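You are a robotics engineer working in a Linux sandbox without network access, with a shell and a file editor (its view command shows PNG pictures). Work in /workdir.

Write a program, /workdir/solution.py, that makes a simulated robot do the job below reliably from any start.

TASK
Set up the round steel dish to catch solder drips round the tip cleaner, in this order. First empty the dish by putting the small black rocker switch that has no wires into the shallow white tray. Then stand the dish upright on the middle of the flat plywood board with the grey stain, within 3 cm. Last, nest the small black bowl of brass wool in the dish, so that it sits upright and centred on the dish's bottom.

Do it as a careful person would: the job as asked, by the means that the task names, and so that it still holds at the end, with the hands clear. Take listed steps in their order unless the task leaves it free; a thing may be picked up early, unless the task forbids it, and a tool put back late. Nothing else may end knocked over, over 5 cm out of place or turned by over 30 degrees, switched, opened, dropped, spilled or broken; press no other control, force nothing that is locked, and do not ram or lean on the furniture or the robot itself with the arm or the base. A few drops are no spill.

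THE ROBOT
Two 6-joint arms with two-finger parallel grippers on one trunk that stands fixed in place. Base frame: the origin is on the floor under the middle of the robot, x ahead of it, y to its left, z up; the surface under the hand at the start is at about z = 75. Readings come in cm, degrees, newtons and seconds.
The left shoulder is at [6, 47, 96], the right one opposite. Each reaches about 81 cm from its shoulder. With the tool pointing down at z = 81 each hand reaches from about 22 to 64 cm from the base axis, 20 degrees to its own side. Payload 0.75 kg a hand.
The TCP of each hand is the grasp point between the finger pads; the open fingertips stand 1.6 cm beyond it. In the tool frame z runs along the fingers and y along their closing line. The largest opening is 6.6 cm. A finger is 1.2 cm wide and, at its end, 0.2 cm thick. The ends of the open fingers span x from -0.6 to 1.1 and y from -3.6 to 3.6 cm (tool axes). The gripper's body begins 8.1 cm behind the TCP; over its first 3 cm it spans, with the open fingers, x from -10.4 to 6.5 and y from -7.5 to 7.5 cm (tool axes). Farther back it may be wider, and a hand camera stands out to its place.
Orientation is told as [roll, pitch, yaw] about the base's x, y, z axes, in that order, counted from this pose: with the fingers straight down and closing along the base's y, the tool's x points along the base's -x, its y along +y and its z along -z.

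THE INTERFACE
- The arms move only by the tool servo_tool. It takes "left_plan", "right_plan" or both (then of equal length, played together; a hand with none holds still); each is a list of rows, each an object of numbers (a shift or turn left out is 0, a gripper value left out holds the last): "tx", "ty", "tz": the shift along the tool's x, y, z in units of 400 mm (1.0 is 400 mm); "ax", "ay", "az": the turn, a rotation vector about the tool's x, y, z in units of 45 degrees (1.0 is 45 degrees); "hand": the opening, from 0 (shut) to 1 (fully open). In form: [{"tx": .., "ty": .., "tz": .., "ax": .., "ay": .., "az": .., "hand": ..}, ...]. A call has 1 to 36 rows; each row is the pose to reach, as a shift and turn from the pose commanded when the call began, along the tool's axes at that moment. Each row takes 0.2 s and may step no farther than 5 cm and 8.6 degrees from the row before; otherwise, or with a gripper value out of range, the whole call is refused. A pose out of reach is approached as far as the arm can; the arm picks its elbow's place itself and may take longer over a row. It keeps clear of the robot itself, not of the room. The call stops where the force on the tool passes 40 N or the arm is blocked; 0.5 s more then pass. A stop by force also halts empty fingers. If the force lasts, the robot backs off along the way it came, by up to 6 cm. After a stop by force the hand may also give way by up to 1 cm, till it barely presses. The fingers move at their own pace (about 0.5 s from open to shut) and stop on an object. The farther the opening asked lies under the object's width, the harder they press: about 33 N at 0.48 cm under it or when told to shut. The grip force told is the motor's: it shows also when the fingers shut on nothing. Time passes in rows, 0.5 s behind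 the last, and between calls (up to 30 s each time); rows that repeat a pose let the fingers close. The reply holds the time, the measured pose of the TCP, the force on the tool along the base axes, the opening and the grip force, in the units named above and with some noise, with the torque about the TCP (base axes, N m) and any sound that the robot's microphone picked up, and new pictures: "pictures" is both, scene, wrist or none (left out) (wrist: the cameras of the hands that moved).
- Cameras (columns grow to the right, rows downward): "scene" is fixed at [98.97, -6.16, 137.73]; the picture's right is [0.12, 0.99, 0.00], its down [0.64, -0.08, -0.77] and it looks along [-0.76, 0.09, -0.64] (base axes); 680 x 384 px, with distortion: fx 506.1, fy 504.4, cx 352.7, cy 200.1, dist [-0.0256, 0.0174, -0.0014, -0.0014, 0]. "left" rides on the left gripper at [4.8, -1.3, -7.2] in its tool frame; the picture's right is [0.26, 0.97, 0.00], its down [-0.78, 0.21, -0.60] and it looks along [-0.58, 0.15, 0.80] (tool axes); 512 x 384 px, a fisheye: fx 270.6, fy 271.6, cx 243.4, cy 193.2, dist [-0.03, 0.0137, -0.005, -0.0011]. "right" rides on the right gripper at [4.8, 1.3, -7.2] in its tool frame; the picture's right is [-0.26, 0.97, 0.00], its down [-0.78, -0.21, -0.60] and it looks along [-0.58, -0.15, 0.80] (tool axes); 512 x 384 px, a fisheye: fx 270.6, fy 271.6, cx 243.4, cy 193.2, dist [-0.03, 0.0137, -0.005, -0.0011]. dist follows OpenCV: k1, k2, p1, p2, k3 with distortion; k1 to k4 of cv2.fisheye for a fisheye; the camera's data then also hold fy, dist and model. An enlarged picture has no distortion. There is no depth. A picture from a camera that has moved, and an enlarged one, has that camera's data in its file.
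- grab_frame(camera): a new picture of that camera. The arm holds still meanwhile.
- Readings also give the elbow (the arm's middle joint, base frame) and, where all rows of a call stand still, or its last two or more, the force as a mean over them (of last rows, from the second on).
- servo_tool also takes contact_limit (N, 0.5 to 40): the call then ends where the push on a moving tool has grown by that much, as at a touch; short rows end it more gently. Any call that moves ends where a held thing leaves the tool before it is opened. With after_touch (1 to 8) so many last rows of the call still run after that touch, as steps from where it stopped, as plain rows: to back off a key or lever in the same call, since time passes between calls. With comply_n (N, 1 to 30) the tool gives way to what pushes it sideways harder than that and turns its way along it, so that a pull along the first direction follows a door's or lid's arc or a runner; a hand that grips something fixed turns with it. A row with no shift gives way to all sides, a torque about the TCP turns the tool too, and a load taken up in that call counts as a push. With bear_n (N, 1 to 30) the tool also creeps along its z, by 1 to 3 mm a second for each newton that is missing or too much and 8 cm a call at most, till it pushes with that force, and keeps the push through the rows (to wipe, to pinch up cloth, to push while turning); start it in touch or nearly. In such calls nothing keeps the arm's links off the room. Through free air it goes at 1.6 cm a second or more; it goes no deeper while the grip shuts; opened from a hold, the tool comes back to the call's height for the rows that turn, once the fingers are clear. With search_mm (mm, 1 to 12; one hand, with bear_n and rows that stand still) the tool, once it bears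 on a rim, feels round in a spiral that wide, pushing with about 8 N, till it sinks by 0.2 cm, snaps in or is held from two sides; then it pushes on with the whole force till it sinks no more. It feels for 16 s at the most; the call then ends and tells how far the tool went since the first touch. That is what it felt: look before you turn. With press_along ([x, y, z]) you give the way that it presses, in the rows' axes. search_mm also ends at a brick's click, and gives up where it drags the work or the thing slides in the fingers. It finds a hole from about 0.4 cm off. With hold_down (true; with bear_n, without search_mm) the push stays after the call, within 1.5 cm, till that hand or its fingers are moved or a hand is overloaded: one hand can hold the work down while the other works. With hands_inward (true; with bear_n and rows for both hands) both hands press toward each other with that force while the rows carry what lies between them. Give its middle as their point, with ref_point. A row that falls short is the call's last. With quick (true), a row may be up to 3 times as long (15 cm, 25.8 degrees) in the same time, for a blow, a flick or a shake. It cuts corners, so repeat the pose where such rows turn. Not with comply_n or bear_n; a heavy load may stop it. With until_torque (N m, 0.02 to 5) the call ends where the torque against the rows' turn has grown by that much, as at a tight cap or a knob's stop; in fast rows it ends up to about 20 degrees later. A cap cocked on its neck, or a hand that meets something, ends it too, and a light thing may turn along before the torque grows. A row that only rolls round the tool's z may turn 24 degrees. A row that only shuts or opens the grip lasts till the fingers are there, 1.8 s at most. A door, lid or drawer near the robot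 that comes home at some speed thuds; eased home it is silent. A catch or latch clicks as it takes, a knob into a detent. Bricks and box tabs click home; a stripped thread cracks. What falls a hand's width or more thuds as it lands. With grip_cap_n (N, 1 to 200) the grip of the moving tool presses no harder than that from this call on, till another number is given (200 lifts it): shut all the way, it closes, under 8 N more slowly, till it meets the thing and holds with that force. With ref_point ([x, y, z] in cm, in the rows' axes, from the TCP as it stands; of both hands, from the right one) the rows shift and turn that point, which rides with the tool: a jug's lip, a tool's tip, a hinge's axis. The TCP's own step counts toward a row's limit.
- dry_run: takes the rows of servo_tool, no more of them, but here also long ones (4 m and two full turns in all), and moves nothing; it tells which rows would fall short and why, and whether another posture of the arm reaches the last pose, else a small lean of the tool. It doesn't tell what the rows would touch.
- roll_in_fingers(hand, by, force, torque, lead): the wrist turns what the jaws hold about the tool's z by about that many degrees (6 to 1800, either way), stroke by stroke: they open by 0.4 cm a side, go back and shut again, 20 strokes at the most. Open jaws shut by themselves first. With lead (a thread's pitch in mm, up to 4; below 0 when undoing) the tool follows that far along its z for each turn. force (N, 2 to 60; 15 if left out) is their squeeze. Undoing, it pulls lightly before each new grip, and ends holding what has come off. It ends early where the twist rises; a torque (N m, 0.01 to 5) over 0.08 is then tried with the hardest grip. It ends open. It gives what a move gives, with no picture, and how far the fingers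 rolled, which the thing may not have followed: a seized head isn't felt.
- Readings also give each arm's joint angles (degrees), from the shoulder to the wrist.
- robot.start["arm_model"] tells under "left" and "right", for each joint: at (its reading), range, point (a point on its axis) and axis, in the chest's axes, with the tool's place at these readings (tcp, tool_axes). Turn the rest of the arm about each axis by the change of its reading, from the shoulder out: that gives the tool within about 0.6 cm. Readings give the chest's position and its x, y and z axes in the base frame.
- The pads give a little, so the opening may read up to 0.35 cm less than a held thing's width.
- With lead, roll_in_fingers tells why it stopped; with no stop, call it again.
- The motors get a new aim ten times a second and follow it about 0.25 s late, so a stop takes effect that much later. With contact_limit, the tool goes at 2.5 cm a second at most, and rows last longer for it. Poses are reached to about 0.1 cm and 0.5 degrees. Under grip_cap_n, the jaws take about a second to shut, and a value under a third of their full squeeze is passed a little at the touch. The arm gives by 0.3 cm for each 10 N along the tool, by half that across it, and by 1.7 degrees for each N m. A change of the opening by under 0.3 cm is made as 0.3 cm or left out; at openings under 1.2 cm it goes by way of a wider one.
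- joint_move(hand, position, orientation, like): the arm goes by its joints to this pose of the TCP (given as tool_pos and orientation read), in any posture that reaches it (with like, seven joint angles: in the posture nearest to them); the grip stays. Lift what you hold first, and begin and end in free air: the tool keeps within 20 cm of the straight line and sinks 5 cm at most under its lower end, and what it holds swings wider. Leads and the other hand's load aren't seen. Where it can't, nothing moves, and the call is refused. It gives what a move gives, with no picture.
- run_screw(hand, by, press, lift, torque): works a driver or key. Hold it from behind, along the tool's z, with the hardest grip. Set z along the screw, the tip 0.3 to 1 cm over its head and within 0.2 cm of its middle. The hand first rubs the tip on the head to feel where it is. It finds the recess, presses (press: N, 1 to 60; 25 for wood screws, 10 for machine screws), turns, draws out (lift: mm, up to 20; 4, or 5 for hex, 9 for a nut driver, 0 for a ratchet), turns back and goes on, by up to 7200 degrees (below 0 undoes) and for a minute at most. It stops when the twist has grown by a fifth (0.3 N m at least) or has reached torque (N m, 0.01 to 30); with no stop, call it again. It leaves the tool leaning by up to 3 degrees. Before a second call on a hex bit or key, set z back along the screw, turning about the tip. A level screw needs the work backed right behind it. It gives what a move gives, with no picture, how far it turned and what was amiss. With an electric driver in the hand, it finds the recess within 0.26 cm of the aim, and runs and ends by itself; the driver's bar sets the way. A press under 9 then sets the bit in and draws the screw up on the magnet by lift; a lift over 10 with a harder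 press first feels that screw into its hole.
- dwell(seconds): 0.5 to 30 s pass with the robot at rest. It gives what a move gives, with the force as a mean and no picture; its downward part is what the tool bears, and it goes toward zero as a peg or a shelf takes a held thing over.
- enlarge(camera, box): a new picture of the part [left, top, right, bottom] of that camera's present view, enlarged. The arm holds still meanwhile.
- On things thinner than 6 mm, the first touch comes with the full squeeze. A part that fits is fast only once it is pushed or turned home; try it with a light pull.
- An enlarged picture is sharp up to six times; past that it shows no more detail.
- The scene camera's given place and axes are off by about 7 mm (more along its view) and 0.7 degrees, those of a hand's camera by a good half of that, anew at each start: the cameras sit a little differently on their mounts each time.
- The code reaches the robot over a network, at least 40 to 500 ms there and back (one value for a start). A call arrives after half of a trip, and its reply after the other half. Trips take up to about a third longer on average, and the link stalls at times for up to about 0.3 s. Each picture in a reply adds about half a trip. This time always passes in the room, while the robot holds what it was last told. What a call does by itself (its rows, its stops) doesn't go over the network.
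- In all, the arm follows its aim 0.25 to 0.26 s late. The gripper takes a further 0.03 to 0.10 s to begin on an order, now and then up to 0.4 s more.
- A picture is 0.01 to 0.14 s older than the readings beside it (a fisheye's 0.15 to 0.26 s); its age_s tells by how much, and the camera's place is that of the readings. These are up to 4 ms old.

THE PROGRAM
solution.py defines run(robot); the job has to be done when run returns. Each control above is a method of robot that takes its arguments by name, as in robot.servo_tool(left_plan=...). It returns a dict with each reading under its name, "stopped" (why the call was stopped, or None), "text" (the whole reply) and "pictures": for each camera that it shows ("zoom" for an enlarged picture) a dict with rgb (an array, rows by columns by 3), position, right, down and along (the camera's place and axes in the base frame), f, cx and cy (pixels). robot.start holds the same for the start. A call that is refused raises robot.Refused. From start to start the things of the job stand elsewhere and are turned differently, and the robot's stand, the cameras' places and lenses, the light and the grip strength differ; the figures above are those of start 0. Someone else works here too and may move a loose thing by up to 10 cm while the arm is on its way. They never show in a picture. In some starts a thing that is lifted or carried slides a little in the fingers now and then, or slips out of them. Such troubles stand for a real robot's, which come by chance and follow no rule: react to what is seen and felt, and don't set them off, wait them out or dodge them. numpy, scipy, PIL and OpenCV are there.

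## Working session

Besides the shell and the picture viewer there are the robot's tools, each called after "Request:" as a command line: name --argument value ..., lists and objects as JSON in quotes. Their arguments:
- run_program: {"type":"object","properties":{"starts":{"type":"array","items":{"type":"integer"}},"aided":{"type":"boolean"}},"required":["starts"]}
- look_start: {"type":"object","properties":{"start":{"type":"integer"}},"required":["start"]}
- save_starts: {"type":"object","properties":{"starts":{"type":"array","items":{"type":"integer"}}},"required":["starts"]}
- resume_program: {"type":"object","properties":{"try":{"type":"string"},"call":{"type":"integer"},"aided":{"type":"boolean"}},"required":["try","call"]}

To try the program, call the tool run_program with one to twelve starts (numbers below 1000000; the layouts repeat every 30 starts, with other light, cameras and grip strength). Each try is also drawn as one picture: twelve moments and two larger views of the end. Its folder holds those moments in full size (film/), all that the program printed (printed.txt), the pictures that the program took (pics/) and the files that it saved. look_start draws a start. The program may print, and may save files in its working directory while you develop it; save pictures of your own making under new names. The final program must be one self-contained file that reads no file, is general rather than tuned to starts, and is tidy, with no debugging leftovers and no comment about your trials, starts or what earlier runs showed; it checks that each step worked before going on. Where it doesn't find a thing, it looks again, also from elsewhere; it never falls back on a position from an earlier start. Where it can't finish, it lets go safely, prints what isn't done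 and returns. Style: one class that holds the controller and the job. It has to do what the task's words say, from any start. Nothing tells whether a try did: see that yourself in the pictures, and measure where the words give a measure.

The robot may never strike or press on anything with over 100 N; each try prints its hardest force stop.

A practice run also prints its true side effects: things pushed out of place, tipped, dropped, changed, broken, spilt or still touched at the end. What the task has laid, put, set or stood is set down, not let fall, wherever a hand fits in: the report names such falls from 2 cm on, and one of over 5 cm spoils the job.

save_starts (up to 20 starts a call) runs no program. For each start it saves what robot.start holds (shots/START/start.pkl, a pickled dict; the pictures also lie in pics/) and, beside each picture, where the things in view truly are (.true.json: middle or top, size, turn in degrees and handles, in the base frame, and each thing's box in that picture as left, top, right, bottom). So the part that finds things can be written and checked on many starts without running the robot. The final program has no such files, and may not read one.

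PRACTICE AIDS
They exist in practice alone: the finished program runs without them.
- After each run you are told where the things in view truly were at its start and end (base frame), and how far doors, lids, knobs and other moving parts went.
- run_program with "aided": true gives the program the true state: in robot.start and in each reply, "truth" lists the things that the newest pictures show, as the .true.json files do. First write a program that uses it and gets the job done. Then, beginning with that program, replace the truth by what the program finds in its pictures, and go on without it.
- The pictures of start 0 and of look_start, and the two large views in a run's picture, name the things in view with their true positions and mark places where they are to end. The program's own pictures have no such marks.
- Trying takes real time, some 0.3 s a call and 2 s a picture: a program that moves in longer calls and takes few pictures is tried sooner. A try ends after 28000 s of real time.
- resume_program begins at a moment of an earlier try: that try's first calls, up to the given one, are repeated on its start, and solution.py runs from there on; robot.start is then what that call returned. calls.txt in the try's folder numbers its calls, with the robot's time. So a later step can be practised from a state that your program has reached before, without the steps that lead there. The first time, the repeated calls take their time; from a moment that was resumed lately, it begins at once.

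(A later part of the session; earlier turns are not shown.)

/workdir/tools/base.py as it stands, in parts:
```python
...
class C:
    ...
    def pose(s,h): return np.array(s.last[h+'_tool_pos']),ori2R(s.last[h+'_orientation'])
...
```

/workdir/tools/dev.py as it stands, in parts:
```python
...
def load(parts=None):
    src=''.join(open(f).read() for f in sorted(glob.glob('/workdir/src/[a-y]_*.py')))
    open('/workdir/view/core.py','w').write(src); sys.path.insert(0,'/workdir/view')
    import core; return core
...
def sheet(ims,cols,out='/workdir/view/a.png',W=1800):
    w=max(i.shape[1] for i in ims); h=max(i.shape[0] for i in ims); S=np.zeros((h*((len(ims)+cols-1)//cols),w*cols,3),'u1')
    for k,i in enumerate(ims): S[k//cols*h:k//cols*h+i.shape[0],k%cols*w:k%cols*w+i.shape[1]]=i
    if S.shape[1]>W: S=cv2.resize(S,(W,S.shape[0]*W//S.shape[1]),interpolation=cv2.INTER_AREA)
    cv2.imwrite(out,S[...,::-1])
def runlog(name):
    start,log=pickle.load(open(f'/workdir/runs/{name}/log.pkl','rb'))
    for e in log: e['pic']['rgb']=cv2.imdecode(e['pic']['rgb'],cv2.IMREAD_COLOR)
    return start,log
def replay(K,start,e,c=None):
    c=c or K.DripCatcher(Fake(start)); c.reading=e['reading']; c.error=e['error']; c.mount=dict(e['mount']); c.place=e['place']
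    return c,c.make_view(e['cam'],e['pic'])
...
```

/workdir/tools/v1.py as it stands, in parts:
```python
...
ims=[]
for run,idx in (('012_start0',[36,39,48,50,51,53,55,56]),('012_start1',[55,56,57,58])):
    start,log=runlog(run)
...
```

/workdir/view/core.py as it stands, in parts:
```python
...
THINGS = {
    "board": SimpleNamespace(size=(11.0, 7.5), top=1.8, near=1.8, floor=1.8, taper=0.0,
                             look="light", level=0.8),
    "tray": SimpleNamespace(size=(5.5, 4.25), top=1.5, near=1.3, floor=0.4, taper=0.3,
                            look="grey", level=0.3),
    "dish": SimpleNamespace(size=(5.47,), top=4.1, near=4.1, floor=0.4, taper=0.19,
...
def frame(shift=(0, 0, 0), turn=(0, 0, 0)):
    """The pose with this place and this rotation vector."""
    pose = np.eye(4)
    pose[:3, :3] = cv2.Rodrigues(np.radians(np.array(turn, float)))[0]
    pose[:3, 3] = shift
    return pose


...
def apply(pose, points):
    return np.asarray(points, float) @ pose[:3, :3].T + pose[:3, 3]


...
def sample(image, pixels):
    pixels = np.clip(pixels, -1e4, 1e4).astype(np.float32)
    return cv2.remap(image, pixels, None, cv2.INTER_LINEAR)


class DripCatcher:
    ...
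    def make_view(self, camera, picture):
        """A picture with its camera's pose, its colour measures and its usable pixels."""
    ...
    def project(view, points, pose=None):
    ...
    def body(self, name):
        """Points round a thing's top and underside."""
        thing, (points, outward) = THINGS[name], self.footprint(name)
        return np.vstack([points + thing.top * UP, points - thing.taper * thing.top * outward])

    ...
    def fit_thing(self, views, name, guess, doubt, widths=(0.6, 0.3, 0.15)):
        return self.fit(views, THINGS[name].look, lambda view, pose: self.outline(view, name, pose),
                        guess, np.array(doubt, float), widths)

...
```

View /workdir/view/a.png

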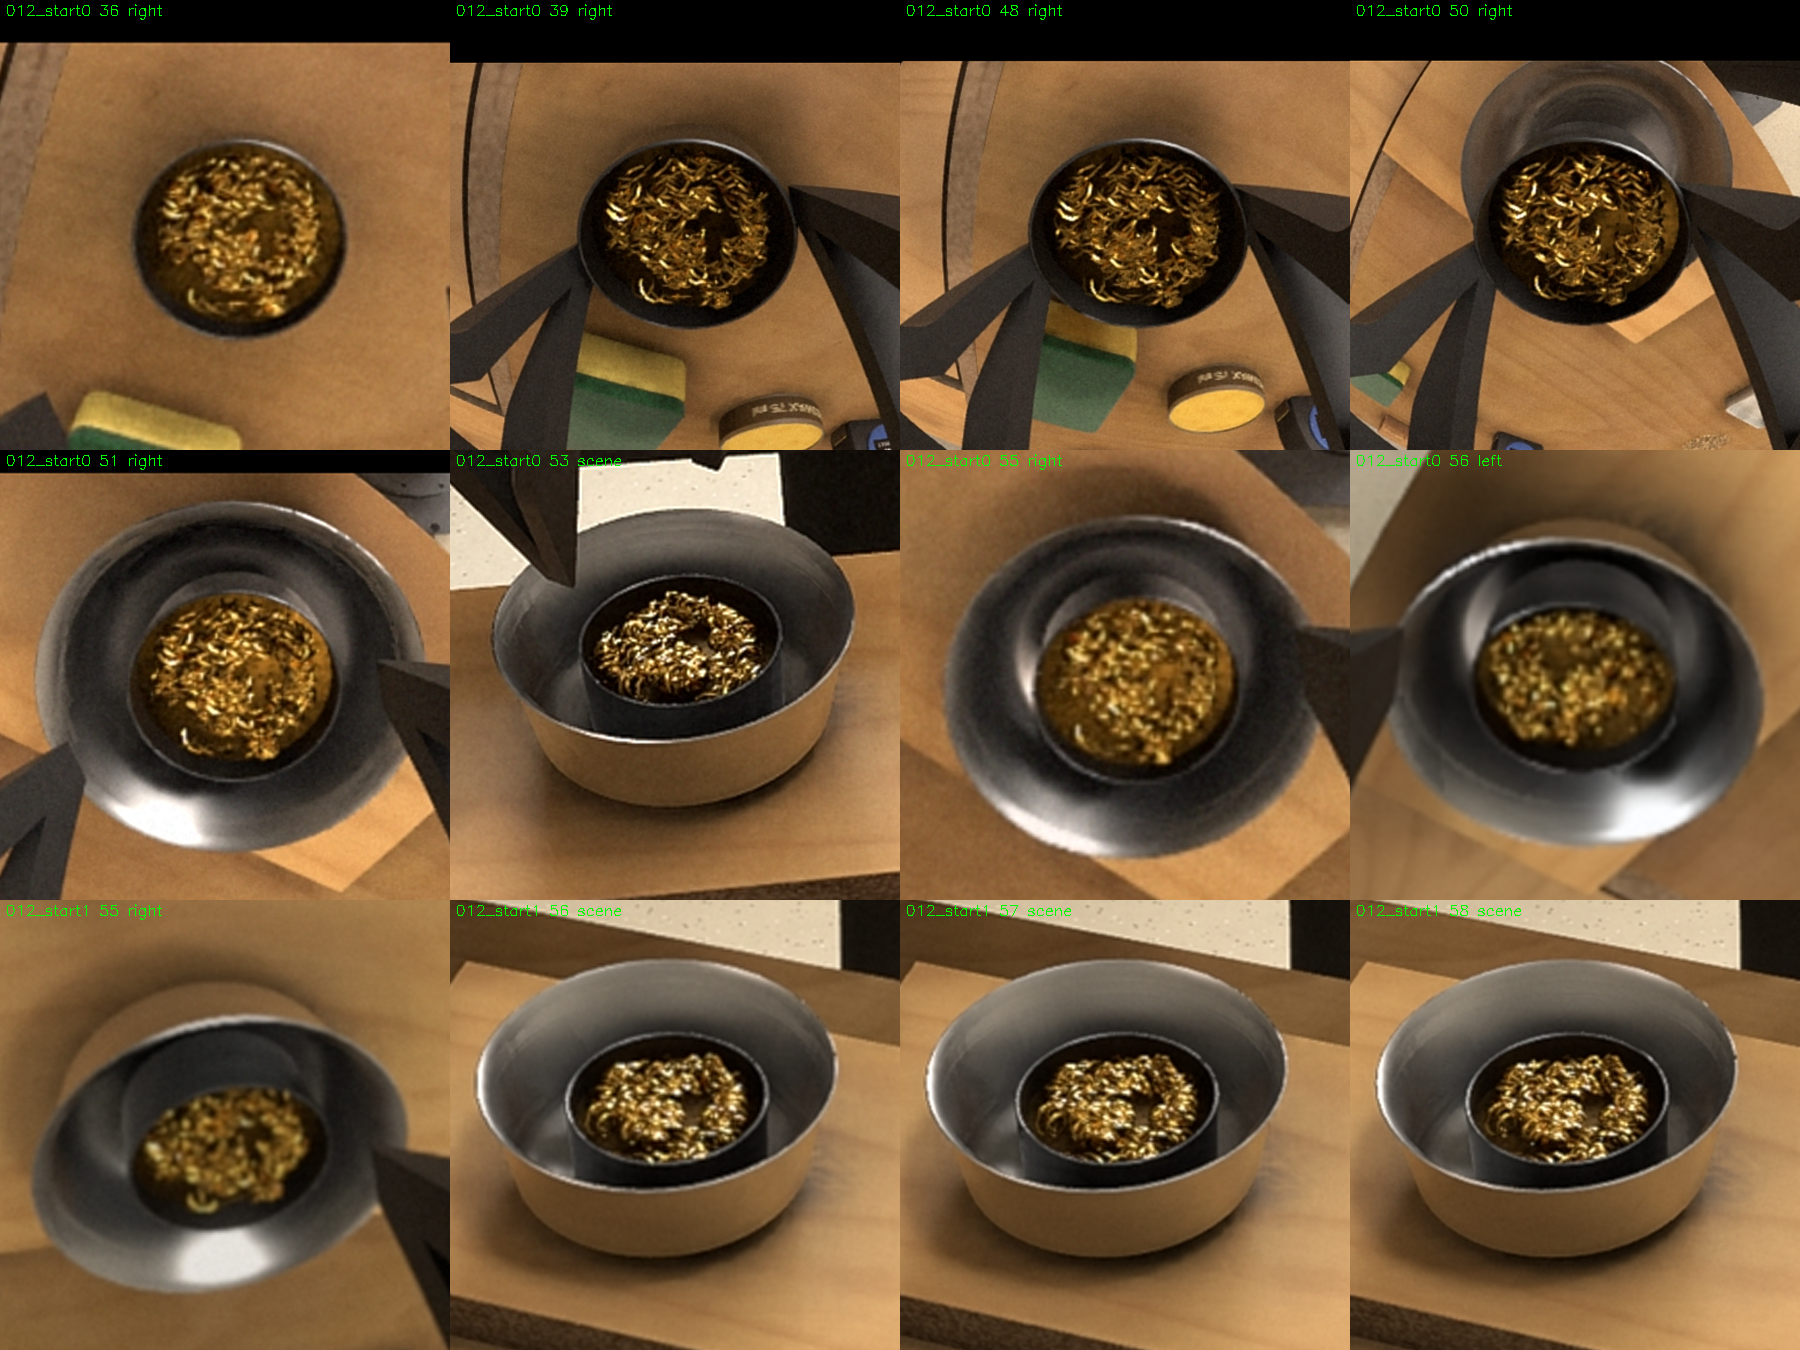

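```bash
cd /workdir/tools && cat > v2.py <<'E'
from dev import *
K=load()
ims=[]
for run,idx in (('012_start0',[36,39,51,53,56]),('012_start1',[55])):
    start,log=runlog(run)
    for i in idx:
        e=log[i]; c,v=replay(K,start,e); t=e['truth'].get('bowl')
        P=np.array(t['centre']); u=c.project(v,P); s=v.focal[0]/np.linalg.norm(P-v.pose[:3,3])*5.5
        M=np.array([[150/s,0,150-u[0]*150/s],[0,150/s,150-u[1]*150/s]])
        rgb=e['pic']['rgb']; r,g,b=cv2.split(cv2.GaussianBlur(rgb.astype('f4'),(0,0),.8))
        wood=(r>60)&(g<.92*r)&(b<.8*g); lv=np.median(r[wood]); r,g,b=r/lv,g/lv,b/lv
        L=[np.log(b+.03)/3+1, (r-b)/(r+b+.05), np.log(np.maximum(b-.15*r,0)+.03)/3+1]
        for im in [rgb]+[np.dstack([np.clip(x*255,0,255).astype('u1')]*3) for x in L]:
            ims.append(cv2.warpAffine(im,M,(300,300),flags=cv2.INTER_CUBIC))
ims=[ims[k*4+j] for j in range(4) for k in range(6)]
sheet(ims,6)
E
python3 v2.py
```

```text
(no output)
```

View /workdir/view/a.png

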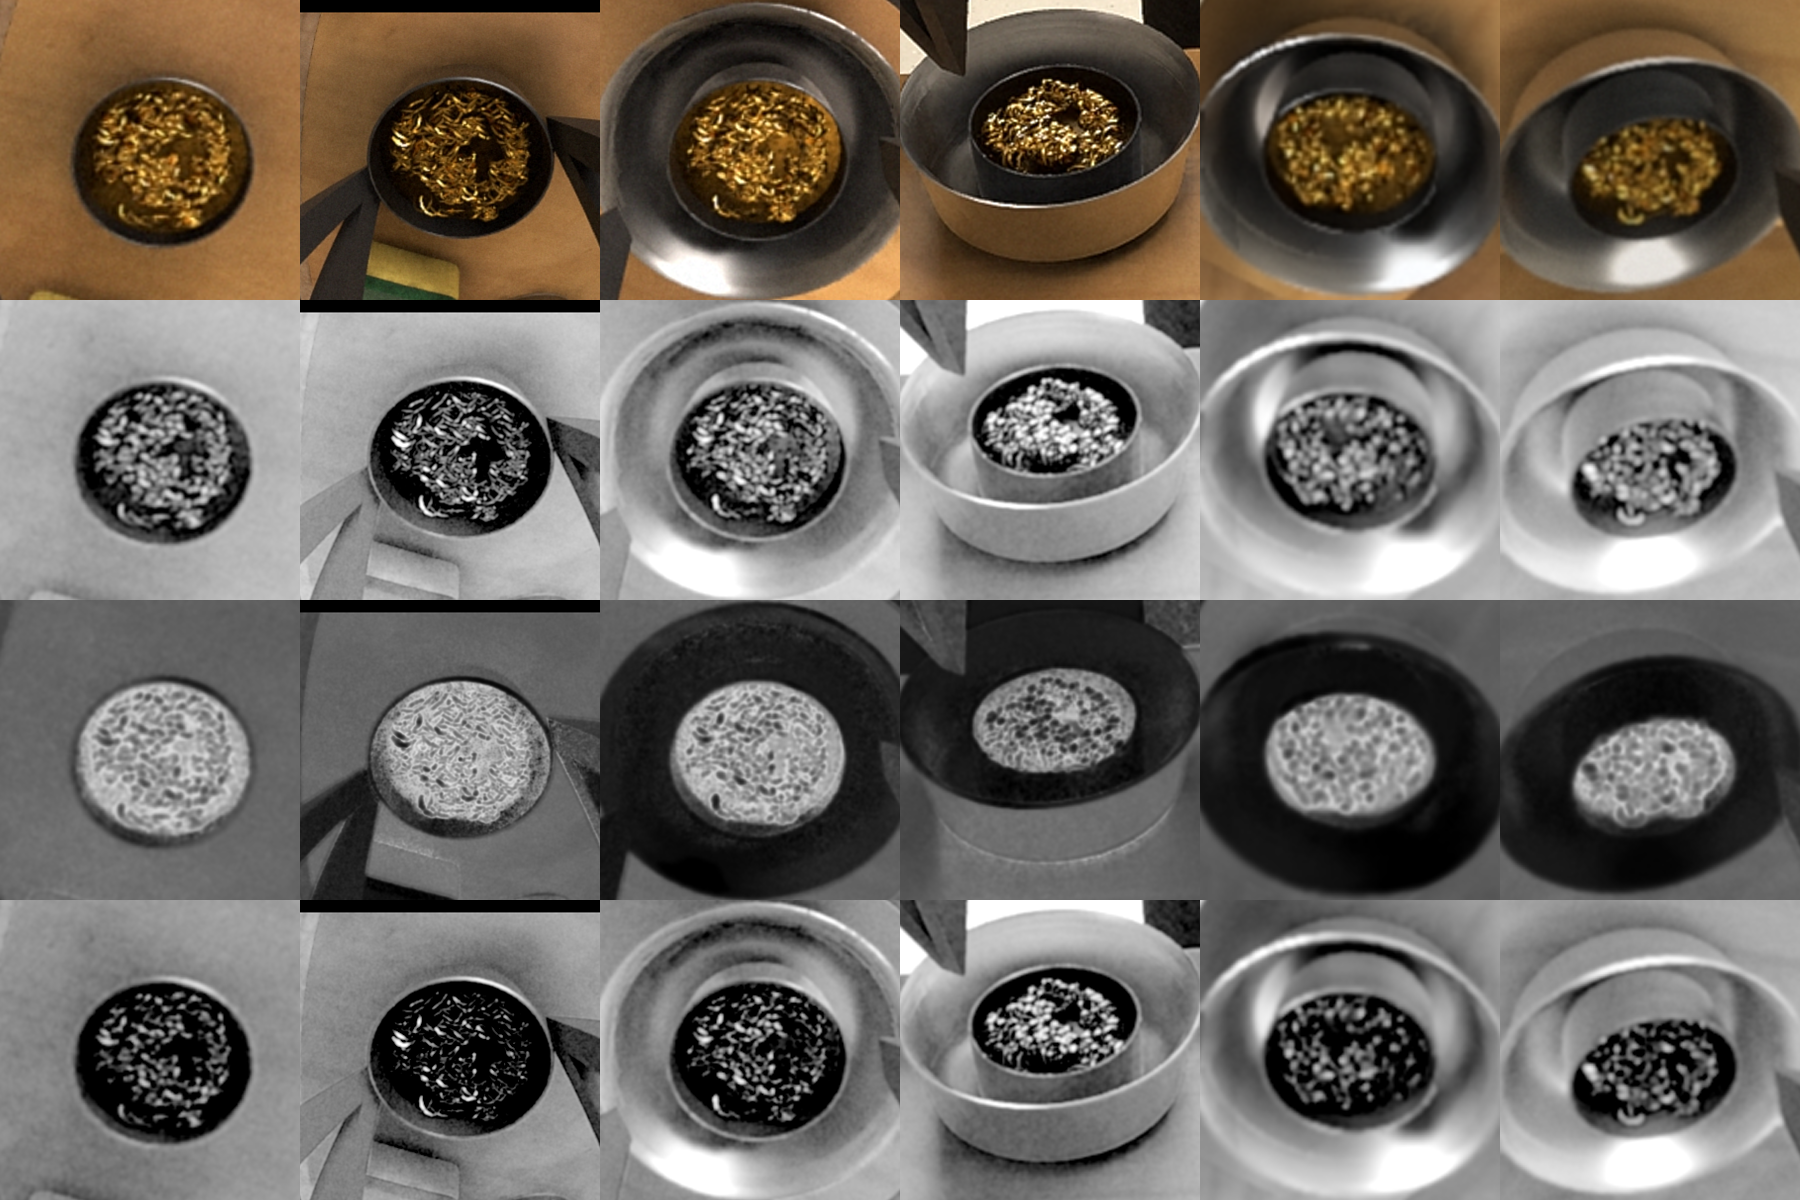

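```bash
cd /workdir/tools && cat > v3.py <<'E'
from dev import *
K=load()
import itertools
D=[]
for run,idx in (('012_start0',[0,5,7,35,36,37,38,39,44,46,48,50,51,53,55,56,58,63,64,74]),('012_start1',None)):
    start,log=runlog(run)
    for i in idx or range(len(log)):
        e=log[i]; t=e['truth'].get('bowl')
        if t is None: continue
        c,v=replay(K,start,e)
        if i<=10: c.error=log[-1]['error']; c.mount=log[-1]['mount']; v=c.make_view(e['cam'],e['pic'])
        rgb=e['pic']['rgb']; r,g,b=cv2.split(cv2.GaussianBlur(rgb.astype('f4'),(0,0),.8))
        wood=(r>60)&(g<.92*r)&(b<.8*g); lv=np.median(r[wood]); r,g,b=r/lv,g/lv,b/lv
        sat=(r-b)/(r+b+.05); lb=-np.log(b+.03)
        v.looks.update(a=sat,b=lb/3,c=sat+lb/4,d=sat+lb/2,e=-np.log(np.maximum(b-.15*r,0)+.03)/3)
        P=K.frame(np.array(t['centre'])-[0,0,1.4])
        pts=c.project(v,K.apply(P,c.body('bowl')))
        if K.sample(v.free,pts[None]).mean()<.5: continue
        D.append((run[-1],i,e['cam'],c,v,P,np.linalg.norm(P[:3,3]-v.pose[:3,3]),'H' if e['held'] else ' '))
B=K.THINGS['bowl']
for run,i,cam,c,v,P,d,h in D:
    s=f'{run} {i:3d} {cam:5s} {h} d{d:3.0f} z{P[2,3]:.1f}'
    for look,rad,near in (('dark',3,0),('a',2.85,2.8),('c',2.85,2.8),('d',2.85,2.8),('e',2.85,2.8)):
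        B.look,B.size,B.near=look,(rad,),near
        f=c.fit_thing([v],'bowl',P,(1,1,.5 if d<30 else .02,.05,.05,3),(.8,.5,.3,.15))
        s+=f' | {f.support:.2f} '+'%5.2f %5.2f %5.2f'%tuple(f.pose[:3,3]-P[:3,3])
    print(s)
E
python3 v3.py
```

```text
0   0 scene   d 77 z75.0 | 0.93 -0.08  0.44  0.00 | 0.93 -0.07  0.44  0.00 | 0.76 -0.10  0.41  0.00 | 0.76 -0.11  0.40  0.00 | 0.76 -0.12  0.39  0.00
0   5 left    d 33 z75.0 | 0.97 -0.04  0.32  0.00 | 0.57 -0.14  0.38 -0.00 | 0.58 -0.08  0.32  0.00 | 0.53 -0.07  0.32  0.00 | 0.58  0.07  0.38  0.00
0   7 right   d 25 z75.0 | 0.94 -0.08  0.44  0.17 | 0.71 -0.11  0.51 -0.13 | 0.94 -0.25  0.46  0.41 | 0.97 -0.29  0.45  0.54 | 0.99 -0.30  0.45  0.60
0  35 scene   d 77 z75.0 | 0.90 -0.07  0.47  0.00 | 0.56 -0.03  0.41  0.00 | 0.50 -0.06  0.39  0.00 | 0.50 -0.06  0.38  0.00 | 0.50 -0.07  0.38  0.00
0  36 right   d 21 z75.0 | 0.85 -0.06  0.48  0.26 | 0.79 -0.06  0.55 -0.37 | 0.90 -0.14  0.46  0.45 | 0.99 -0.15  0.46  0.52 | 0.99 -0.15  0.45  0.56
0  37 right   d 16 z75.0 | 0.75 -0.16  0.36  0.22 | 0.71 -0.14  0.42 -0.57 | 0.71 -0.15  0.43 -0.52 | 0.97 -0.25  0.34  0.44 | 0.99 -0.26  0.33  0.48
0  38 right   d 13 z75.0 | 0.75 -0.15  0.35  0.14 | 0.56 -0.12  0.38 -0.70 | 0.99 -0.25  0.31  0.32 | 1.00 -0.26  0.30  0.34 | 1.00 -0.27  0.30  0.37
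0  39 right   d 11 z75.0 | 0.39  0.28  0.69 -0.38 | 0.40 -0.04  0.32 -0.79 | 0.51 -0.09  0.40 -0.78 | 1.00 -0.29  0.31  0.28 | 1.00 -0.29  0.30  0.30
0  44 right   d 21 z75.0 | 0.88 -0.13  0.42  0.25 | 0.75 -0.19  0.47 -0.21 | 0.99 -0.20  0.40  0.45 | 0.99 -0.21  0.39  0.52 | 1.00 -0.21  0.39  0.56
0  46 right   d 13 z75.0 | 0.75 -0.13  0.37  0.16 | 0.62 -0.06  0.38 -0.73 | 0.99 -0.23  0.33  0.35 | 1.00 -0.24  0.32  0.37 | 1.00 -0.25  0.32  0.39
0  48 right H d 11 z77.4 | 0.45  0.56  0.93 -0.76 | 0.47 -0.07  0.34 -0.78 | 0.48 -0.08  0.37 -0.81 | 0.94 -0.31  0.34  0.22 | 0.94 -0.32  0.34  0.25
0  50 right H d 11 z82.0 | 0.61 -0.05  0.25 -0.19 | 0.58 -0.04  0.17 -0.98 | 0.79 -0.27  0.12  0.08 | 0.81 -0.26  0.10  0.11 | 0.89 -0.27  0.10  0.13
0  51 right   d 16 z77.2 | 0.43  0.51  0.49 -1.04 | 0.50 -0.29  0.28 -0.44 | 0.97 -0.35  0.09  0.35 | 0.99 -0.35  0.09  0.35 | 0.93 -0.32  0.11  0.32
0  53 scene   d 91 z77.2 | 0.53  0.01  0.28 -0.00 | 0.71 -0.07  0.31  0.00 | 0.69 -0.09  0.32  0.00 | 0.68 -0.06  0.20  0.00 | 0.67 -0.06  0.20  0.00
0  55 right   d 24 z77.2 | 0.35  0.01 -0.23 -0.37 | 0.89 -0.35  0.15  0.16 | 0.90 -0.33  0.12  0.28 | 0.89 -0.33  0.11  0.31 | 0.89 -0.31  0.14  0.28
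0  56 left    d 25 z77.2 | 0.60 -0.18  0.33 -0.00 | 0.82 -0.21  0.42  0.18 | 0.88 -0.25  0.51  0.34 | 0.93 -0.26  0.52  0.36 | 0.96 -0.27  0.53  0.40
0  58 right   d 21 z77.2 | 0.49 -0.38  0.29  0.13 | 0.90 -0.35  0.29  0.33 | 1.00 -0.36  0.30  0.39 | 1.00 -0.36  0.30  0.41 | 1.00 -0.33  0.28  0.36
0  63 right   d 24 z77.2 | 0.54 -0.32  0.13  0.04 | 0.83 -0.35  0.12  0.16 | 1.00 -0.36  0.09  0.28 | 0.94 -0.37  0.07  0.32 | 0.94 -0.34  0.10  0.29
0  64 left    d 25 z77.2 | 0.65 -0.17  0.35 -0.01 | 0.69 -0.21  0.46  0.17 | 0.90 -0.25  0.54  0.33 | 0.92 -0.26  0.55  0.36 | 0.92 -0.27  0.55  0.37
0  74 right   d 20 z77.2 | 0.65 -0.14  0.20 -0.17 | 0.89 -0.22  0.14  0.18 | 0.97 -0.22  0.13  0.25 | 0.97 -0.22  0.13  0.27 | 0.97 -0.22  0.13  0.29
1   0 scene   d 86 z75.0 | 0.86  0.23 -0.19 -0.00 | 0.79  0.24 -0.10 -0.00 | 0.81  0.20 -0.12 -0.00 | 0.82  0.19 -0.13 -0.00 | 0.79  0.18 -0.14 -0.00
1   1 left    d 53 z75.0 | 0.96  0.39 -0.29  0.00 | 0.46 -0.10  0.22  0.00 | 0.47  0.42 -0.30  0.00 | 0.47  0.43 -0.33  0.00 | 0.50  0.44 -0.36  0.00
1   2 left    d 47 z75.0 | 1.00  0.29 -0.18 -0.00 | 0.54 -0.27  0.09 -0.00 | 0.50  0.02 -0.06  0.00 | 0.67  0.23 -0.13  0.00 | 0.68  0.25 -0.14  0.00
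1   3 left    d 37 z75.0 | 0.99  0.29 -0.22 -0.00 | 0.46  0.23 -0.05 -0.00 | 0.58  0.32 -0.27  0.00 | 0.61  0.32 -0.29  0.00 | 0.58  0.29 -0.29  0.00
1   5 left    d 31 z75.0 | 1.00  0.29 -0.16 -0.00 | 0.58  0.19 -0.10 -0.00 | 0.65  0.19 -0.14  0.00 | 0.64  0.23 -0.14  0.00 | 0.69  0.31 -0.11  0.00
1   6 right   d 39 z75.0 | 1.00  0.46 -0.05 -0.00 | 0.24  0.15  0.35 -0.00 | 0.61  0.46  0.05 -0.00 | 0.73  0.49  0.03 -0.00 | 0.63  0.49 -0.00 -0.00
1   7 right   d 27 z75.0 | 0.90  0.28 -0.14  0.03 | 0.62  0.26 -0.13 -0.27 | 0.79  0.16 -0.16  0.13 | 0.90  0.11 -0.18  0.27 | 0.94  0.05 -0.20  0.39
1   8 right   d 31 z75.0 | 0.88  0.31 -0.07 -0.00 | 0.40 -0.14 -0.23 -0.00 | 0.77  0.22 -0.05 -0.00 | 0.85  0.25 -0.05 -0.00 | 0.85  0.27 -0.04  0.00
1   9 right   d 29 z75.0 | 0.96  0.35 -0.12 -0.00 | 0.61  0.59 -0.18 -0.60 | 0.79  0.12 -0.07  0.22 | 0.83  0.06 -0.05  0.31 | 0.86  0.02 -0.04  0.37
1  12 scene   d 86 z75.0 | 0.97  0.23 -0.16  0.00 | 0.97  0.21 -0.08  0.00 | 0.97  0.18 -0.07  0.00 | 0.97  0.18 -0.06  0.00 | 0.97  0.17 -0.06  0.00
1  21 scene   d 86 z75.0 | 0.85  0.23 -0.17 -0.00 | 0.93  0.24 -0.13 -0.00 | 0.90  0.21 -0.14  0.00 | 0.86  0.20 -0.14  0.00 | 0.86  0.18 -0.14  0.00
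1  22 scene   d 86 z75.0 | 0.98  0.24 -0.16  0.00 | 0.94  0.22 -0.10  0.00 | 0.90  0.19 -0.09  0.00 | 0.88  0.18 -0.08  0.00 | 0.86  0.17 -0.08  0.00
1  23 left    d 30 z75.0 | 1.00  0.29 -0.10 -0.06 | 0.64  0.19  0.05  0.04 | 0.83  0.04  0.33  0.32 | 0.86  0.02  0.37  0.35 | 0.85 -0.01  0.39  0.39
1  24 left    d 26 z75.0 | 1.00  0.30 -0.07 -0.03 | 0.47  0.39 -0.14 -0.16 | 0.84  0.25  0.21  0.13 | 0.74  0.38  0.01  0.03 | 0.75  0.42 -0.05 -0.01
1  25 left    d 25 z75.0 | 1.00  0.21  0.06  0.03 | 0.30  0.50 -0.64 -0.54 | 0.84  0.31  0.13  0.06 | 0.82  0.34  0.08  0.04 | 0.79  0.33  0.08  0.03
1  26 left    d 24 z75.0 | 0.98  0.28  0.04  0.01 | 0.30  0.35 -0.33 -0.23 | 0.65  0.71 -0.36 -0.10 | 0.72  0.73 -0.39 -0.11 | 0.75  0.67 -0.31 -0.09
1  28 scene H d 86 z75.0 | 0.82  0.24 -0.17 -0.00 | 0.92  0.24 -0.14 -0.00 | 0.89  0.22 -0.14  0.00 | 0.86  0.21 -0.14  0.00 | 0.83  0.19 -0.14  0.00
1  30 scene H d 86 z75.0 | 0.88  0.23 -0.17 -0.00 | 0.92  0.24 -0.13 -0.00 | 0.90  0.21 -0.13  0.00 | 0.83  0.20 -0.13  0.00 | 0.78  0.18 -0.13  0.00
1  32 scene   d 86 z75.0 | 0.86  0.24 -0.16  0.00 | 0.94  0.25 -0.12  0.00 | 0.65  0.20 -0.11  0.00 | 0.65  0.19 -0.11  0.00 | 0.67  0.17 -0.11  0.00
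1  33 scene   d 86 z75.0 | 0.86  0.23 -0.15  0.00 | 0.93  0.25 -0.12  0.00 | 0.67  0.19 -0.09  0.00 | 0.65  0.18 -0.09  0.00 | 0.64  0.16 -0.08  0.00
1  34 right   d 20 z75.0 | 0.85  0.28 -0.08  0.13 | 0.65  0.27 -0.03 -0.14 | 0.93  0.18 -0.14  0.28 | 0.97  0.16 -0.15  0.33 | 0.96  0.15 -0.16  0.39
1  35 right   d 15 z75.0 | 0.90  0.29 -0.06  0.11 | 0.39  0.36  0.07 -0.39 | 0.97  0.14 -0.16  0.31 | 1.00  0.13 -0.17  0.33 | 1.00  0.11 -0.18  0.36
1  36 right   d 13 z75.0 | 0.85  0.29 -0.04  0.12 | 0.25  0.34  0.08 -0.35 | 1.00  0.13 -0.15  0.31 | 1.00  0.12 -0.16  0.33 | 1.00  0.10 -0.16  0.35
1  37 right   d 10 z75.0 | 0.80  0.31 -0.03  0.10 | 0.82  0.16 -0.14  0.21 | 0.98  0.14 -0.15  0.24 | 0.98  0.14 -0.15  0.25 | 0.98  0.12 -0.15  0.27
1  38 right H d 10 z77.6 | 0.96  0.31 -0.05  0.06 | 0.88  0.13 -0.16  0.21 | 1.00  0.11 -0.17  0.24 | 1.00  0.10 -0.17  0.25 | 0.98  0.09 -0.18  0.26
1  39 scene H d 84 z77.6 | 1.00  0.24 -0.19 -0.00 | 0.97  0.27 -0.16  0.00 | 0.83  0.28 -0.16  0.00 | 0.83  0.28 -0.15  0.00 | 0.70  0.27 -0.14  0.00
1  40 right H d 10 z82.0 | 0.98  0.34 -0.10  0.10 | 0.67  0.15 -0.12  0.07 | 0.69  0.12 -0.14  0.10 | 0.69  0.11 -0.16  0.14 | 0.71  0.10 -0.17  0.17
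1  41 right   d 16 z77.2 | 0.56  0.34  0.01 -0.11 | 0.36  0.27  0.10 -0.37 | 0.99  0.15 -0.20  0.28 | 0.99  0.15 -0.20  0.29 | 0.96  0.17 -0.19  0.27
1  42 scene   d 92 z77.2 | 0.49  0.42 -0.04 -0.00 | 0.97  0.35 -0.07 -0.00 | 0.97  0.33 -0.07  0.00 | 0.97  0.32 -0.07  0.00 | 0.89  0.30 -0.06  0.00
1  43 scene   d 92 z77.2 | 0.50  0.41 -0.04 -0.00 | 0.97  0.33 -0.07  0.00 | 0.90  0.31 -0.06  0.00 | 0.83  0.30 -0.05  0.00 | 0.78  0.29 -0.05  0.00
1  44 scene   d 92 z77.2 | 0.50  0.41 -0.04 -0.00 | 0.97  0.35 -0.07  0.00 | 0.78  0.32 -0.04  0.00 | 0.76  0.31 -0.04  0.00 | 0.75  0.31 -0.03  0.00
1  45 right   d 24 z77.2 | 0.49 -0.09 -0.53  0.53 | 0.74  0.24 -0.17 -0.07 | 0.96  0.23 -0.20  0.06 | 0.99  0.22 -0.21  0.11 | 0.97  0.27 -0.16  0.05
1  46 left    d 24 z77.2 | 0.51  0.16 -0.05 -0.12 | 0.81  0.10  0.06  0.22 | 0.94  0.09  0.06  0.25 | 0.96  0.08  0.07  0.28 | 0.99  0.07  0.08  0.31
1  47 scene   d 92 z77.2 | 0.42  0.40 -0.04 -0.00 | 0.65  0.42 -0.01 -0.00 | 0.75  0.35 -0.09 -0.00 | 0.76  0.34 -0.09 -0.00 | 0.75  0.33 -0.09 -0.00
1  48 right   d 20 z77.2 | 0.43  0.61 -0.03 -0.27 | 0.42  0.54 -0.06 -0.65 | 0.92  0.06 -0.16  0.30 | 0.93  0.05 -0.17  0.32 | 0.90  0.08 -0.17  0.30
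1  49 scene   d 92 z77.2 | 0.50  0.42 -0.04 -0.00 | 0.99  0.36 -0.07 -0.00 | 0.97  0.34 -0.07  0.00 | 0.96  0.33 -0.07  0.00 | 0.96  0.31 -0.07  0.00
1  50 scene   d 92 z77.2 | 0.51  0.41 -0.03 -0.00 | 0.97  0.35 -0.06  0.00 | 0.89  0.32 -0.05  0.00 | 0.79  0.31 -0.04  0.00 | 0.78  0.30 -0.04  0.00
1  51 scene   d 92 z77.2 | 0.51  0.40 -0.03 -0.00 | 0.97  0.34 -0.06  0.00 | 0.75  0.31 -0.04  0.00 | 0.74  0.30 -0.03  0.00 | 0.72  0.30 -0.03  0.00
1  52 right   d 24 z77.2 | 0.49  0.16 -0.26  0.08 | 0.75  0.21 -0.17 -0.02 | 0.89  0.19 -0.21  0.11 | 0.96  0.21 -0.21  0.14 | 0.93  0.25 -0.15  0.10
1  53 left    d 23 z77.2 | 0.58  0.14 -0.02 -0.05 | 0.82  0.12  0.03  0.17 | 0.96  0.10  0.04  0.24 | 0.97  0.09  0.05  0.28 | 0.99  0.09  0.05  0.30
1  54 scene   d 92 z77.2 | 0.43  0.39 -0.04 -0.00 | 0.67  0.45 -0.07 -0.00 | 0.74  0.35 -0.09 -0.00 | 0.78  0.33 -0.09 -0.00 | 0.75  0.32 -0.09 -0.00
1  55 right   d 20 z77.2 | 0.42  0.13 -0.14  0.11 | 0.72  0.14 -0.13  0.20 | 0.90  0.07 -0.16  0.30 | 0.93  0.07 -0.17  0.31 | 0.90  0.10 -0.16  0.30
1  56 scene   d 92 z77.2 | 0.51  0.42 -0.04 -0.00 | 0.97  0.36 -0.07 -0.00 | 0.97  0.34 -0.07  0.00 | 0.96  0.33 -0.07  0.00 | 0.94  0.31 -0.07  0.00
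1  57 scene   d 92 z77.2 | 0.49  0.41 -0.04 -0.00 | 0.97  0.35 -0.07  0.00 | 0.94  0.32 -0.06  0.00 | 0.86  0.31 -0.05  0.00 | 0.82  0.31 -0.06  0.00
1  58 scene   d 92 z77.2 | 0.53  0.41 -0.03 -0.00 | 0.97  0.34 -0.06  0.00 | 0.78  0.31 -0.04  0.00 | 0.74  0.31 -0.03  0.00 | 0.72  0.30 -0.02  0.00
1  59 right   d 24 z77.2 | 0.49  0.25 -0.23 -0.06 | 0.79  0.26 -0.19 -0.09 | 0.97  0.22 -0.24  0.09 | 0.96  0.20 -0.26  0.15 | 0.94  0.24 -0.23  0.12
1  60 left    d 23 z77.2 | 0.58  0.16 -0.08 -0.10 | 0.83  0.11  0.01  0.18 | 0.97  0.08  0.03  0.27 | 0.96  0.07  0.04  0.30 | 0.97  0.07  0.04  0.32
1  61 scene   d 92 z77.2 | 0.43  0.39 -0.04 -0.00 | 0.69  0.41 -0.04 -0.00 | 0.75  0.35 -0.09 -0.00 | 0.78  0.33 -0.09 -0.00 | 0.72  0.32 -0.09 -0.00
1  62 left    d 23 z77.2 | 0.39  0.22 -0.16 -0.22 | 0.75  0.25  0.01  0.11 | 0.85  0.22  0.05  0.19 | 0.91  0.21  0.06  0.21 | 0.91  0.20  0.09  0.26
1  63 right   d 22 z77.2 | 0.65  0.16 -0.56  0.66 | 0.99  0.21 -0.29  0.31 | 0.99  0.21 -0.30  0.42 | 0.99  0.21 -0.31  0.46 | 0.97  0.23 -0.22  0.33
```

```bash
cd /workdir/tools && python3 - <<'E'
s=open('v3.py').read()
s=s.replace("        P=K.frame(np.array(t","        cl=lambda x,k: cv2.morphologyEx(x,cv2.MORPH_CLOSE,cv2.getStructuringElement(cv2.MORPH_ELLIPSE,(k,k)))\n        v.looks.update(c9=cl(v.looks['c'],9),d9=cl(v.looks['d'],9),d15=cl(v.looks['d'],15),a9=cl(sat,9))\n        P=K.frame(np.array(t")
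s=s.replace("('a',2.85,2.8),('c',2.85,2.8),('d',2.85,2.8),('e',2.85,2.8)","('d',2.92,2.8),('c9',2.92,2.8),('d9',2.92,2.8),('d15',2.92,2.8)")
open('v3.py','w').write(s)
E
python3 v3.py | awk 'NR<=48 || NR%3==0'
```

```text
0   0 scene   d 77 z75.0 | 0.93 -0.08  0.44  0.00 | 0.90 -0.08  0.45 -0.00 | 0.67 -0.05  0.46 -0.00 | 0.67 -0.06  0.46 -0.00 | 0.69 -0.05  0.46 -0.00
0   5 left    d 33 z75.0 | 0.97 -0.04  0.32  0.00 | 0.76 -0.01  0.37  0.00 | 0.62 -0.03  0.36 -0.00 | 0.68 -0.04  0.38 -0.00 | 0.68 -0.04  0.38 -0.00
0   7 right   d 25 z75.0 | 0.94 -0.08  0.44  0.17 | 0.99 -0.09  0.46  0.06 | 0.76  0.03  0.47 -0.21 | 0.85 -0.00  0.47 -0.10 | 0.83 -0.00  0.47 -0.11
0  35 scene   d 77 z75.0 | 0.90 -0.07  0.47  0.00 | 1.00 -0.06  0.48  0.00 | 0.78 -0.07  0.48 -0.00 | 0.82 -0.08  0.47 -0.00 | 0.81 -0.08  0.48 -0.00
0  36 right   d 21 z75.0 | 0.85 -0.06  0.48  0.26 | 0.99 -0.02  0.50  0.11 | 0.54  0.07  0.62 -0.75 | 0.96  0.01  0.52 -0.04 | 0.94  0.02  0.52 -0.06
0  37 right   d 16 z75.0 | 0.75 -0.16  0.36  0.22 | 0.97 -0.14  0.37  0.16 | 0.58 -0.01  0.47 -0.93 | 0.96 -0.12  0.38  0.11 | 0.96 -0.12  0.38  0.10
0  38 right   d 13 z75.0 | 0.75 -0.15  0.35  0.14 | 1.00 -0.15  0.34  0.11 | 0.85 -0.12  0.36  0.01 | 1.00 -0.13  0.35  0.05 | 0.94 -0.12  0.35  0.05
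0  39 right   d 11 z75.0 | 0.39  0.28  0.69 -0.38 | 1.00 -0.18  0.34  0.11 | 0.80 -0.15  0.35  0.05 | 0.88 -0.16  0.35  0.08 | 0.83 -0.16  0.35  0.08
0  44 right   d 21 z75.0 | 0.88 -0.13  0.42  0.25 | 0.99 -0.10  0.43  0.12 | 0.81 -0.05  0.47 -0.15 | 0.90 -0.06  0.46 -0.02 | 0.92 -0.06  0.46 -0.04
0  46 right   d 13 z75.0 | 0.75 -0.13  0.37  0.16 | 1.00 -0.13  0.36  0.14 | 0.36 -0.04  0.49 -0.70 | 0.96 -0.11  0.37  0.09 | 0.94 -0.11  0.37  0.08
0  48 right H d 11 z77.4 | 0.45  0.56  0.93 -0.76 | 0.94 -0.20  0.38  0.06 | 0.74 -0.18  0.38  0.02 | 0.77 -0.18  0.38  0.04 | 0.79 -0.18  0.37  0.04
0  50 right H d 11 z82.0 | 0.61 -0.05  0.25 -0.19 | 0.87 -0.18  0.17 -0.06 | 0.75 -0.18  0.20 -0.13 | 0.87 -0.17  0.18 -0.09 | 0.81 -0.17  0.19 -0.11
0  51 right   d 16 z77.2 | 0.43  0.51  0.49 -1.04 | 0.99 -0.23  0.17  0.06 | 0.93 -0.21  0.19 -0.02 | 0.92 -0.20  0.20 -0.04 | 0.89 -0.17  0.21 -0.07
0  53 scene   d 91 z77.2 | 0.53  0.01  0.28 -0.00 | 0.93 -0.07  0.27 -0.00 | 0.88 -0.08  0.26 -0.00 | 0.89 -0.08  0.26 -0.00 | 0.85 -0.09  0.26 -0.00
0  55 right   d 24 z77.2 | 0.35  0.01 -0.23 -0.37 | 0.89 -0.19  0.26 -0.12 | 0.79 -0.13  0.34 -0.34 | 0.75 -0.12  0.35 -0.35 | 0.76 -0.09  0.38 -0.42
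0  56 left    d 25 z77.2 | 0.60 -0.18  0.33 -0.00 | 0.94 -0.11  0.26 -0.05 | 0.83 -0.07  0.22 -0.11 | 0.83 -0.07  0.22 -0.10 | 0.86 -0.05  0.18 -0.15
0  58 right   d 21 z77.2 | 0.49 -0.38  0.29  0.13 | 0.99 -0.24  0.27  0.01 | 0.76 -0.20  0.26 -0.12 | 0.78 -0.19  0.26 -0.12 | 0.79 -0.17  0.26 -0.12
0  63 right   d 24 z77.2 | 0.54 -0.32  0.13  0.04 | 0.97 -0.19  0.24 -0.11 | 0.97 -0.13  0.32 -0.31 | 0.94 -0.11  0.33 -0.31 | 0.94 -0.06  0.38 -0.42
0  64 left    d 25 z77.2 | 0.65 -0.17  0.35 -0.01 | 0.92 -0.08  0.30 -0.06 | 0.83 -0.02  0.24 -0.16 | 0.83 -0.03  0.25 -0.14 | 0.92 -0.00  0.21 -0.18
0  74 right   d 20 z77.2 | 0.65 -0.14  0.20 -0.17 | 0.99 -0.17  0.23 -0.13 | 0.90 -0.16  0.27 -0.34 | 0.92 -0.16  0.28 -0.37 | 0.97 -0.16  0.29 -0.41
1   0 scene   d 86 z75.0 | 0.86  0.23 -0.19 -0.00 | 0.67  0.25 -0.14 -0.00 | 0.47  0.33 -0.18 -0.00 | 0.54  0.30 -0.16 -0.00 | 0.53  0.32 -0.19 -0.00
1   1 left    d 53 z75.0 | 0.96  0.39 -0.29  0.00 | 0.51  0.37 -0.14  0.00 | 0.61  0.24  0.00 -0.00 | 0.68  0.26 -0.01  0.00 | 0.60  0.24  0.02 -0.00
1   2 left    d 47 z75.0 | 1.00  0.29 -0.18 -0.00 | 0.64  0.08 -0.04 -0.00 | 0.50 -0.02  0.02 -0.00 | 0.62 -0.04  0.02 -0.00 | 0.58 -0.06  0.03 -0.00
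1   3 left    d 37 z75.0 | 0.99  0.29 -0.22 -0.00 | 0.71  0.32 -0.17  0.00 | 0.62  0.30 -0.11 -0.00 | 0.69  0.29 -0.10  0.00 | 0.67  0.29 -0.09  0.00
1   5 left    d 31 z75.0 | 1.00  0.29 -0.16 -0.00 | 0.83  0.25 -0.10 -0.00 | 0.46  0.25 -0.10 -0.00 | 0.56  0.20 -0.08 -0.00 | 0.56  0.21 -0.09 -0.00
1   6 right   d 39 z75.0 | 1.00  0.46 -0.05 -0.00 | 0.61  0.51  0.12 -0.00 | 0.49  0.35  0.38  0.00 | 0.51  0.49  0.21  0.00 | 0.56  0.37  0.15 -0.00
1   7 right   d 27 z75.0 | 0.90  0.28 -0.14  0.03 | 0.89  0.36 -0.11 -0.22 | 0.78  0.48 -0.07 -0.48 | 0.79  0.42 -0.09 -0.32 | 0.76  0.45 -0.09 -0.36
1   8 right   d 31 z75.0 | 0.88  0.31 -0.07 -0.00 | 0.73  0.18 -0.08 -0.00 | 0.49  0.37 -0.12 -0.00 | 0.48  0.35 -0.11 -0.00 | 0.49  0.39 -0.11 -0.00
1   9 right   d 29 z75.0 | 0.96  0.35 -0.12 -0.00 | 0.81  0.43 -0.14 -0.15 | 0.60  0.57 -0.18 -0.36 | 0.62  0.48 -0.15 -0.20 | 0.62  0.51 -0.15 -0.23
1  12 scene   d 86 z75.0 | 0.97  0.23 -0.16  0.00 | 1.00  0.22 -0.13 -0.00 | 0.91  0.23 -0.17 -0.00 | 0.94  0.22 -0.17 -0.00 | 0.97  0.22 -0.17 -0.00
1  21 scene   d 86 z75.0 | 0.85  0.23 -0.17 -0.00 | 0.92  0.22 -0.14 -0.00 | 0.51  0.28 -0.19 -0.00 | 0.83  0.20 -0.16 -0.00 | 0.88  0.18 -0.16 -0.00
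1  22 scene   d 86 z75.0 | 0.98  0.24 -0.16  0.00 | 0.96  0.23 -0.14 -0.00 | 0.77  0.25 -0.18 -0.00 | 0.77  0.24 -0.17 -0.00 | 0.79  0.24 -0.18 -0.00
1  23 left    d 30 z75.0 | 1.00  0.29 -0.10 -0.06 | 0.83  0.29 -0.03 -0.02 | 0.68  0.42 -0.28 -0.25 | 0.75  0.36 -0.18 -0.17 | 0.75  0.41 -0.26 -0.24
1  24 left    d 26 z75.0 | 1.00  0.30 -0.07 -0.03 | 0.77  0.60 -0.35 -0.20 | 0.60  0.64 -0.46 -0.31 | 0.84  0.64 -0.41 -0.26 | 0.79  0.77 -0.63 -0.39
1  25 left    d 25 z75.0 | 1.00  0.21  0.06  0.03 | 0.82  0.60 -0.35 -0.19 | 0.67  0.77 -0.63 -0.32 | 0.64  0.76 -0.63 -0.33 | 0.64  0.79 -0.67 -0.35
1  26 left    d 24 z75.0 | 0.98  0.28  0.04  0.01 | 0.72  0.97 -0.83 -0.28 | 0.58  0.93 -0.81 -0.29 | 0.71  0.99 -0.92 -0.33 | 0.68  0.84 -0.70 -0.26
1  28 scene H d 86 z75.0 | 0.82  0.24 -0.17 -0.00 | 0.92  0.22 -0.15 -0.00 | 0.49  0.28 -0.21 -0.00 | 0.85  0.20 -0.16 -0.00 | 0.85  0.19 -0.17 -0.00
1  30 scene H d 86 z75.0 | 0.88  0.23 -0.17 -0.00 | 0.93  0.22 -0.14 -0.00 | 0.51  0.27 -0.16 -0.00 | 0.79  0.20 -0.15 -0.00 | 0.60  0.26 -0.15 -0.00
1  32 scene   d 86 z75.0 | 0.86  0.24 -0.16  0.00 | 0.97  0.23 -0.14 -0.00 | 0.92  0.20 -0.15 -0.00 | 0.90  0.20 -0.15 -0.00 | 0.89  0.19 -0.16 -0.00
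1  33 scene   d 86 z75.0 | 0.86  0.23 -0.15  0.00 | 0.97  0.23 -0.14 -0.00 | 0.92  0.20 -0.14 -0.00 | 0.88  0.20 -0.15 -0.00 | 0.89  0.19 -0.15 -0.00
1  34 right   d 20 z75.0 | 0.85  0.28 -0.08  0.13 | 0.97  0.34 -0.04 -0.03 | 0.76  0.42  0.04 -0.25 | 0.89  0.40  0.02 -0.18 | 0.81  0.41  0.03 -0.19
1  35 right   d 15 z75.0 | 0.90  0.29 -0.06  0.11 | 1.00  0.29 -0.07  0.09 | 0.75  0.34 -0.03 -0.00 | 0.81  0.32 -0.04  0.04 | 0.81  0.33 -0.05  0.05
1  36 right   d 13 z75.0 | 0.85  0.29 -0.04  0.12 | 1.00  0.27 -0.08  0.13 | 0.74  0.32 -0.03  0.05 | 0.83  0.30 -0.05  0.08 | 0.82  0.30 -0.05  0.09
1  37 right   d 10 z75.0 | 0.80  0.31 -0.03  0.10 | 0.98  0.27 -0.08  0.12 | 0.73  0.31 -0.05  0.08 | 0.78  0.30 -0.06  0.09 | 0.77  0.30 -0.06  0.09
1  38 right H d 10 z77.6 | 0.96  0.31 -0.05  0.06 | 1.00  0.23 -0.10  0.12 | 0.90  0.27 -0.07  0.06 | 0.92  0.26 -0.08  0.08 | 0.88  0.27 -0.08  0.07
1  39 scene H d 84 z77.6 | 1.00  0.24 -0.19 -0.00 | 0.90  0.21 -0.19 -0.00 | 0.76  0.06 -0.21 -0.00 | 0.69  0.04 -0.20 -0.00 | 0.59  0.02 -0.20 -0.00
1  40 right H d 10 z82.0 | 0.98  0.34 -0.10  0.10 | 0.69  0.22 -0.05  0.01 | 0.67  0.25 -0.02 -0.05 | 0.67  0.25 -0.04 -0.00 | 0.67  0.25 -0.04 -0.00
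1  41 right   d 16 z77.2 | 0.56  0.34  0.01 -0.11 | 0.99  0.29 -0.06  0.02 | 0.99  0.31 -0.03 -0.04 | 0.99  0.31 -0.03 -0.03 | 0.93  0.33 -0.02 -0.05
1  44 scene   d 92 z77.2 | 0.50  0.41 -0.04 -0.00 | 0.92  0.34 -0.07 -0.00 | 0.89  0.34 -0.08 -0.00 | 0.79  0.34 -0.07 -0.00 | 0.82  0.33 -0.08 -0.00
1  47 scene   d 92 z77.2 | 0.42  0.40 -0.04 -0.00 | 0.51  0.39  0.04 -0.00 | 0.47  0.47  0.12 -0.00 | 0.49  0.43  0.09 -0.00 | 0.40  0.53  0.03 -0.00
1  50 scene   d 92 z77.2 | 0.51  0.41 -0.03 -0.00 | 0.93  0.33 -0.07 -0.00 | 0.82  0.33 -0.07 -0.00 | 0.88  0.33 -0.07 -0.00 | 0.79  0.33 -0.07 -0.00
1  53 left    d 23 z77.2 | 0.58  0.14 -0.02 -0.05 | 0.99  0.26 -0.11 -0.15 | 0.82  0.29 -0.13 -0.21 | 0.76  0.28 -0.13 -0.21 | 0.72  0.33 -0.18 -0.31
1  56 scene   d 92 z77.2 | 0.51  0.42 -0.04 -0.00 | 0.92  0.32 -0.08 -0.00 | 0.82  0.33 -0.08 -0.00 | 0.82  0.33 -0.08 -0.00 | 0.81  0.33 -0.08 -0.00
1  59 right   d 24 z77.2 | 0.49  0.25 -0.23 -0.06 | 0.96  0.39 -0.08 -0.28 | 0.93  0.45 -0.02 -0.45 | 0.92  0.46 -0.03 -0.43 | 0.89  0.50  0.01 -0.50
1  62 left    d 23 z77.2 | 0.39  0.22 -0.16 -0.22 | 0.93  0.24 -0.18 -0.21 | 0.78  0.27 -0.21 -0.26 | 0.76  0.26 -0.21 -0.26 | 0.75  0.27 -0.28 -0.36
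```

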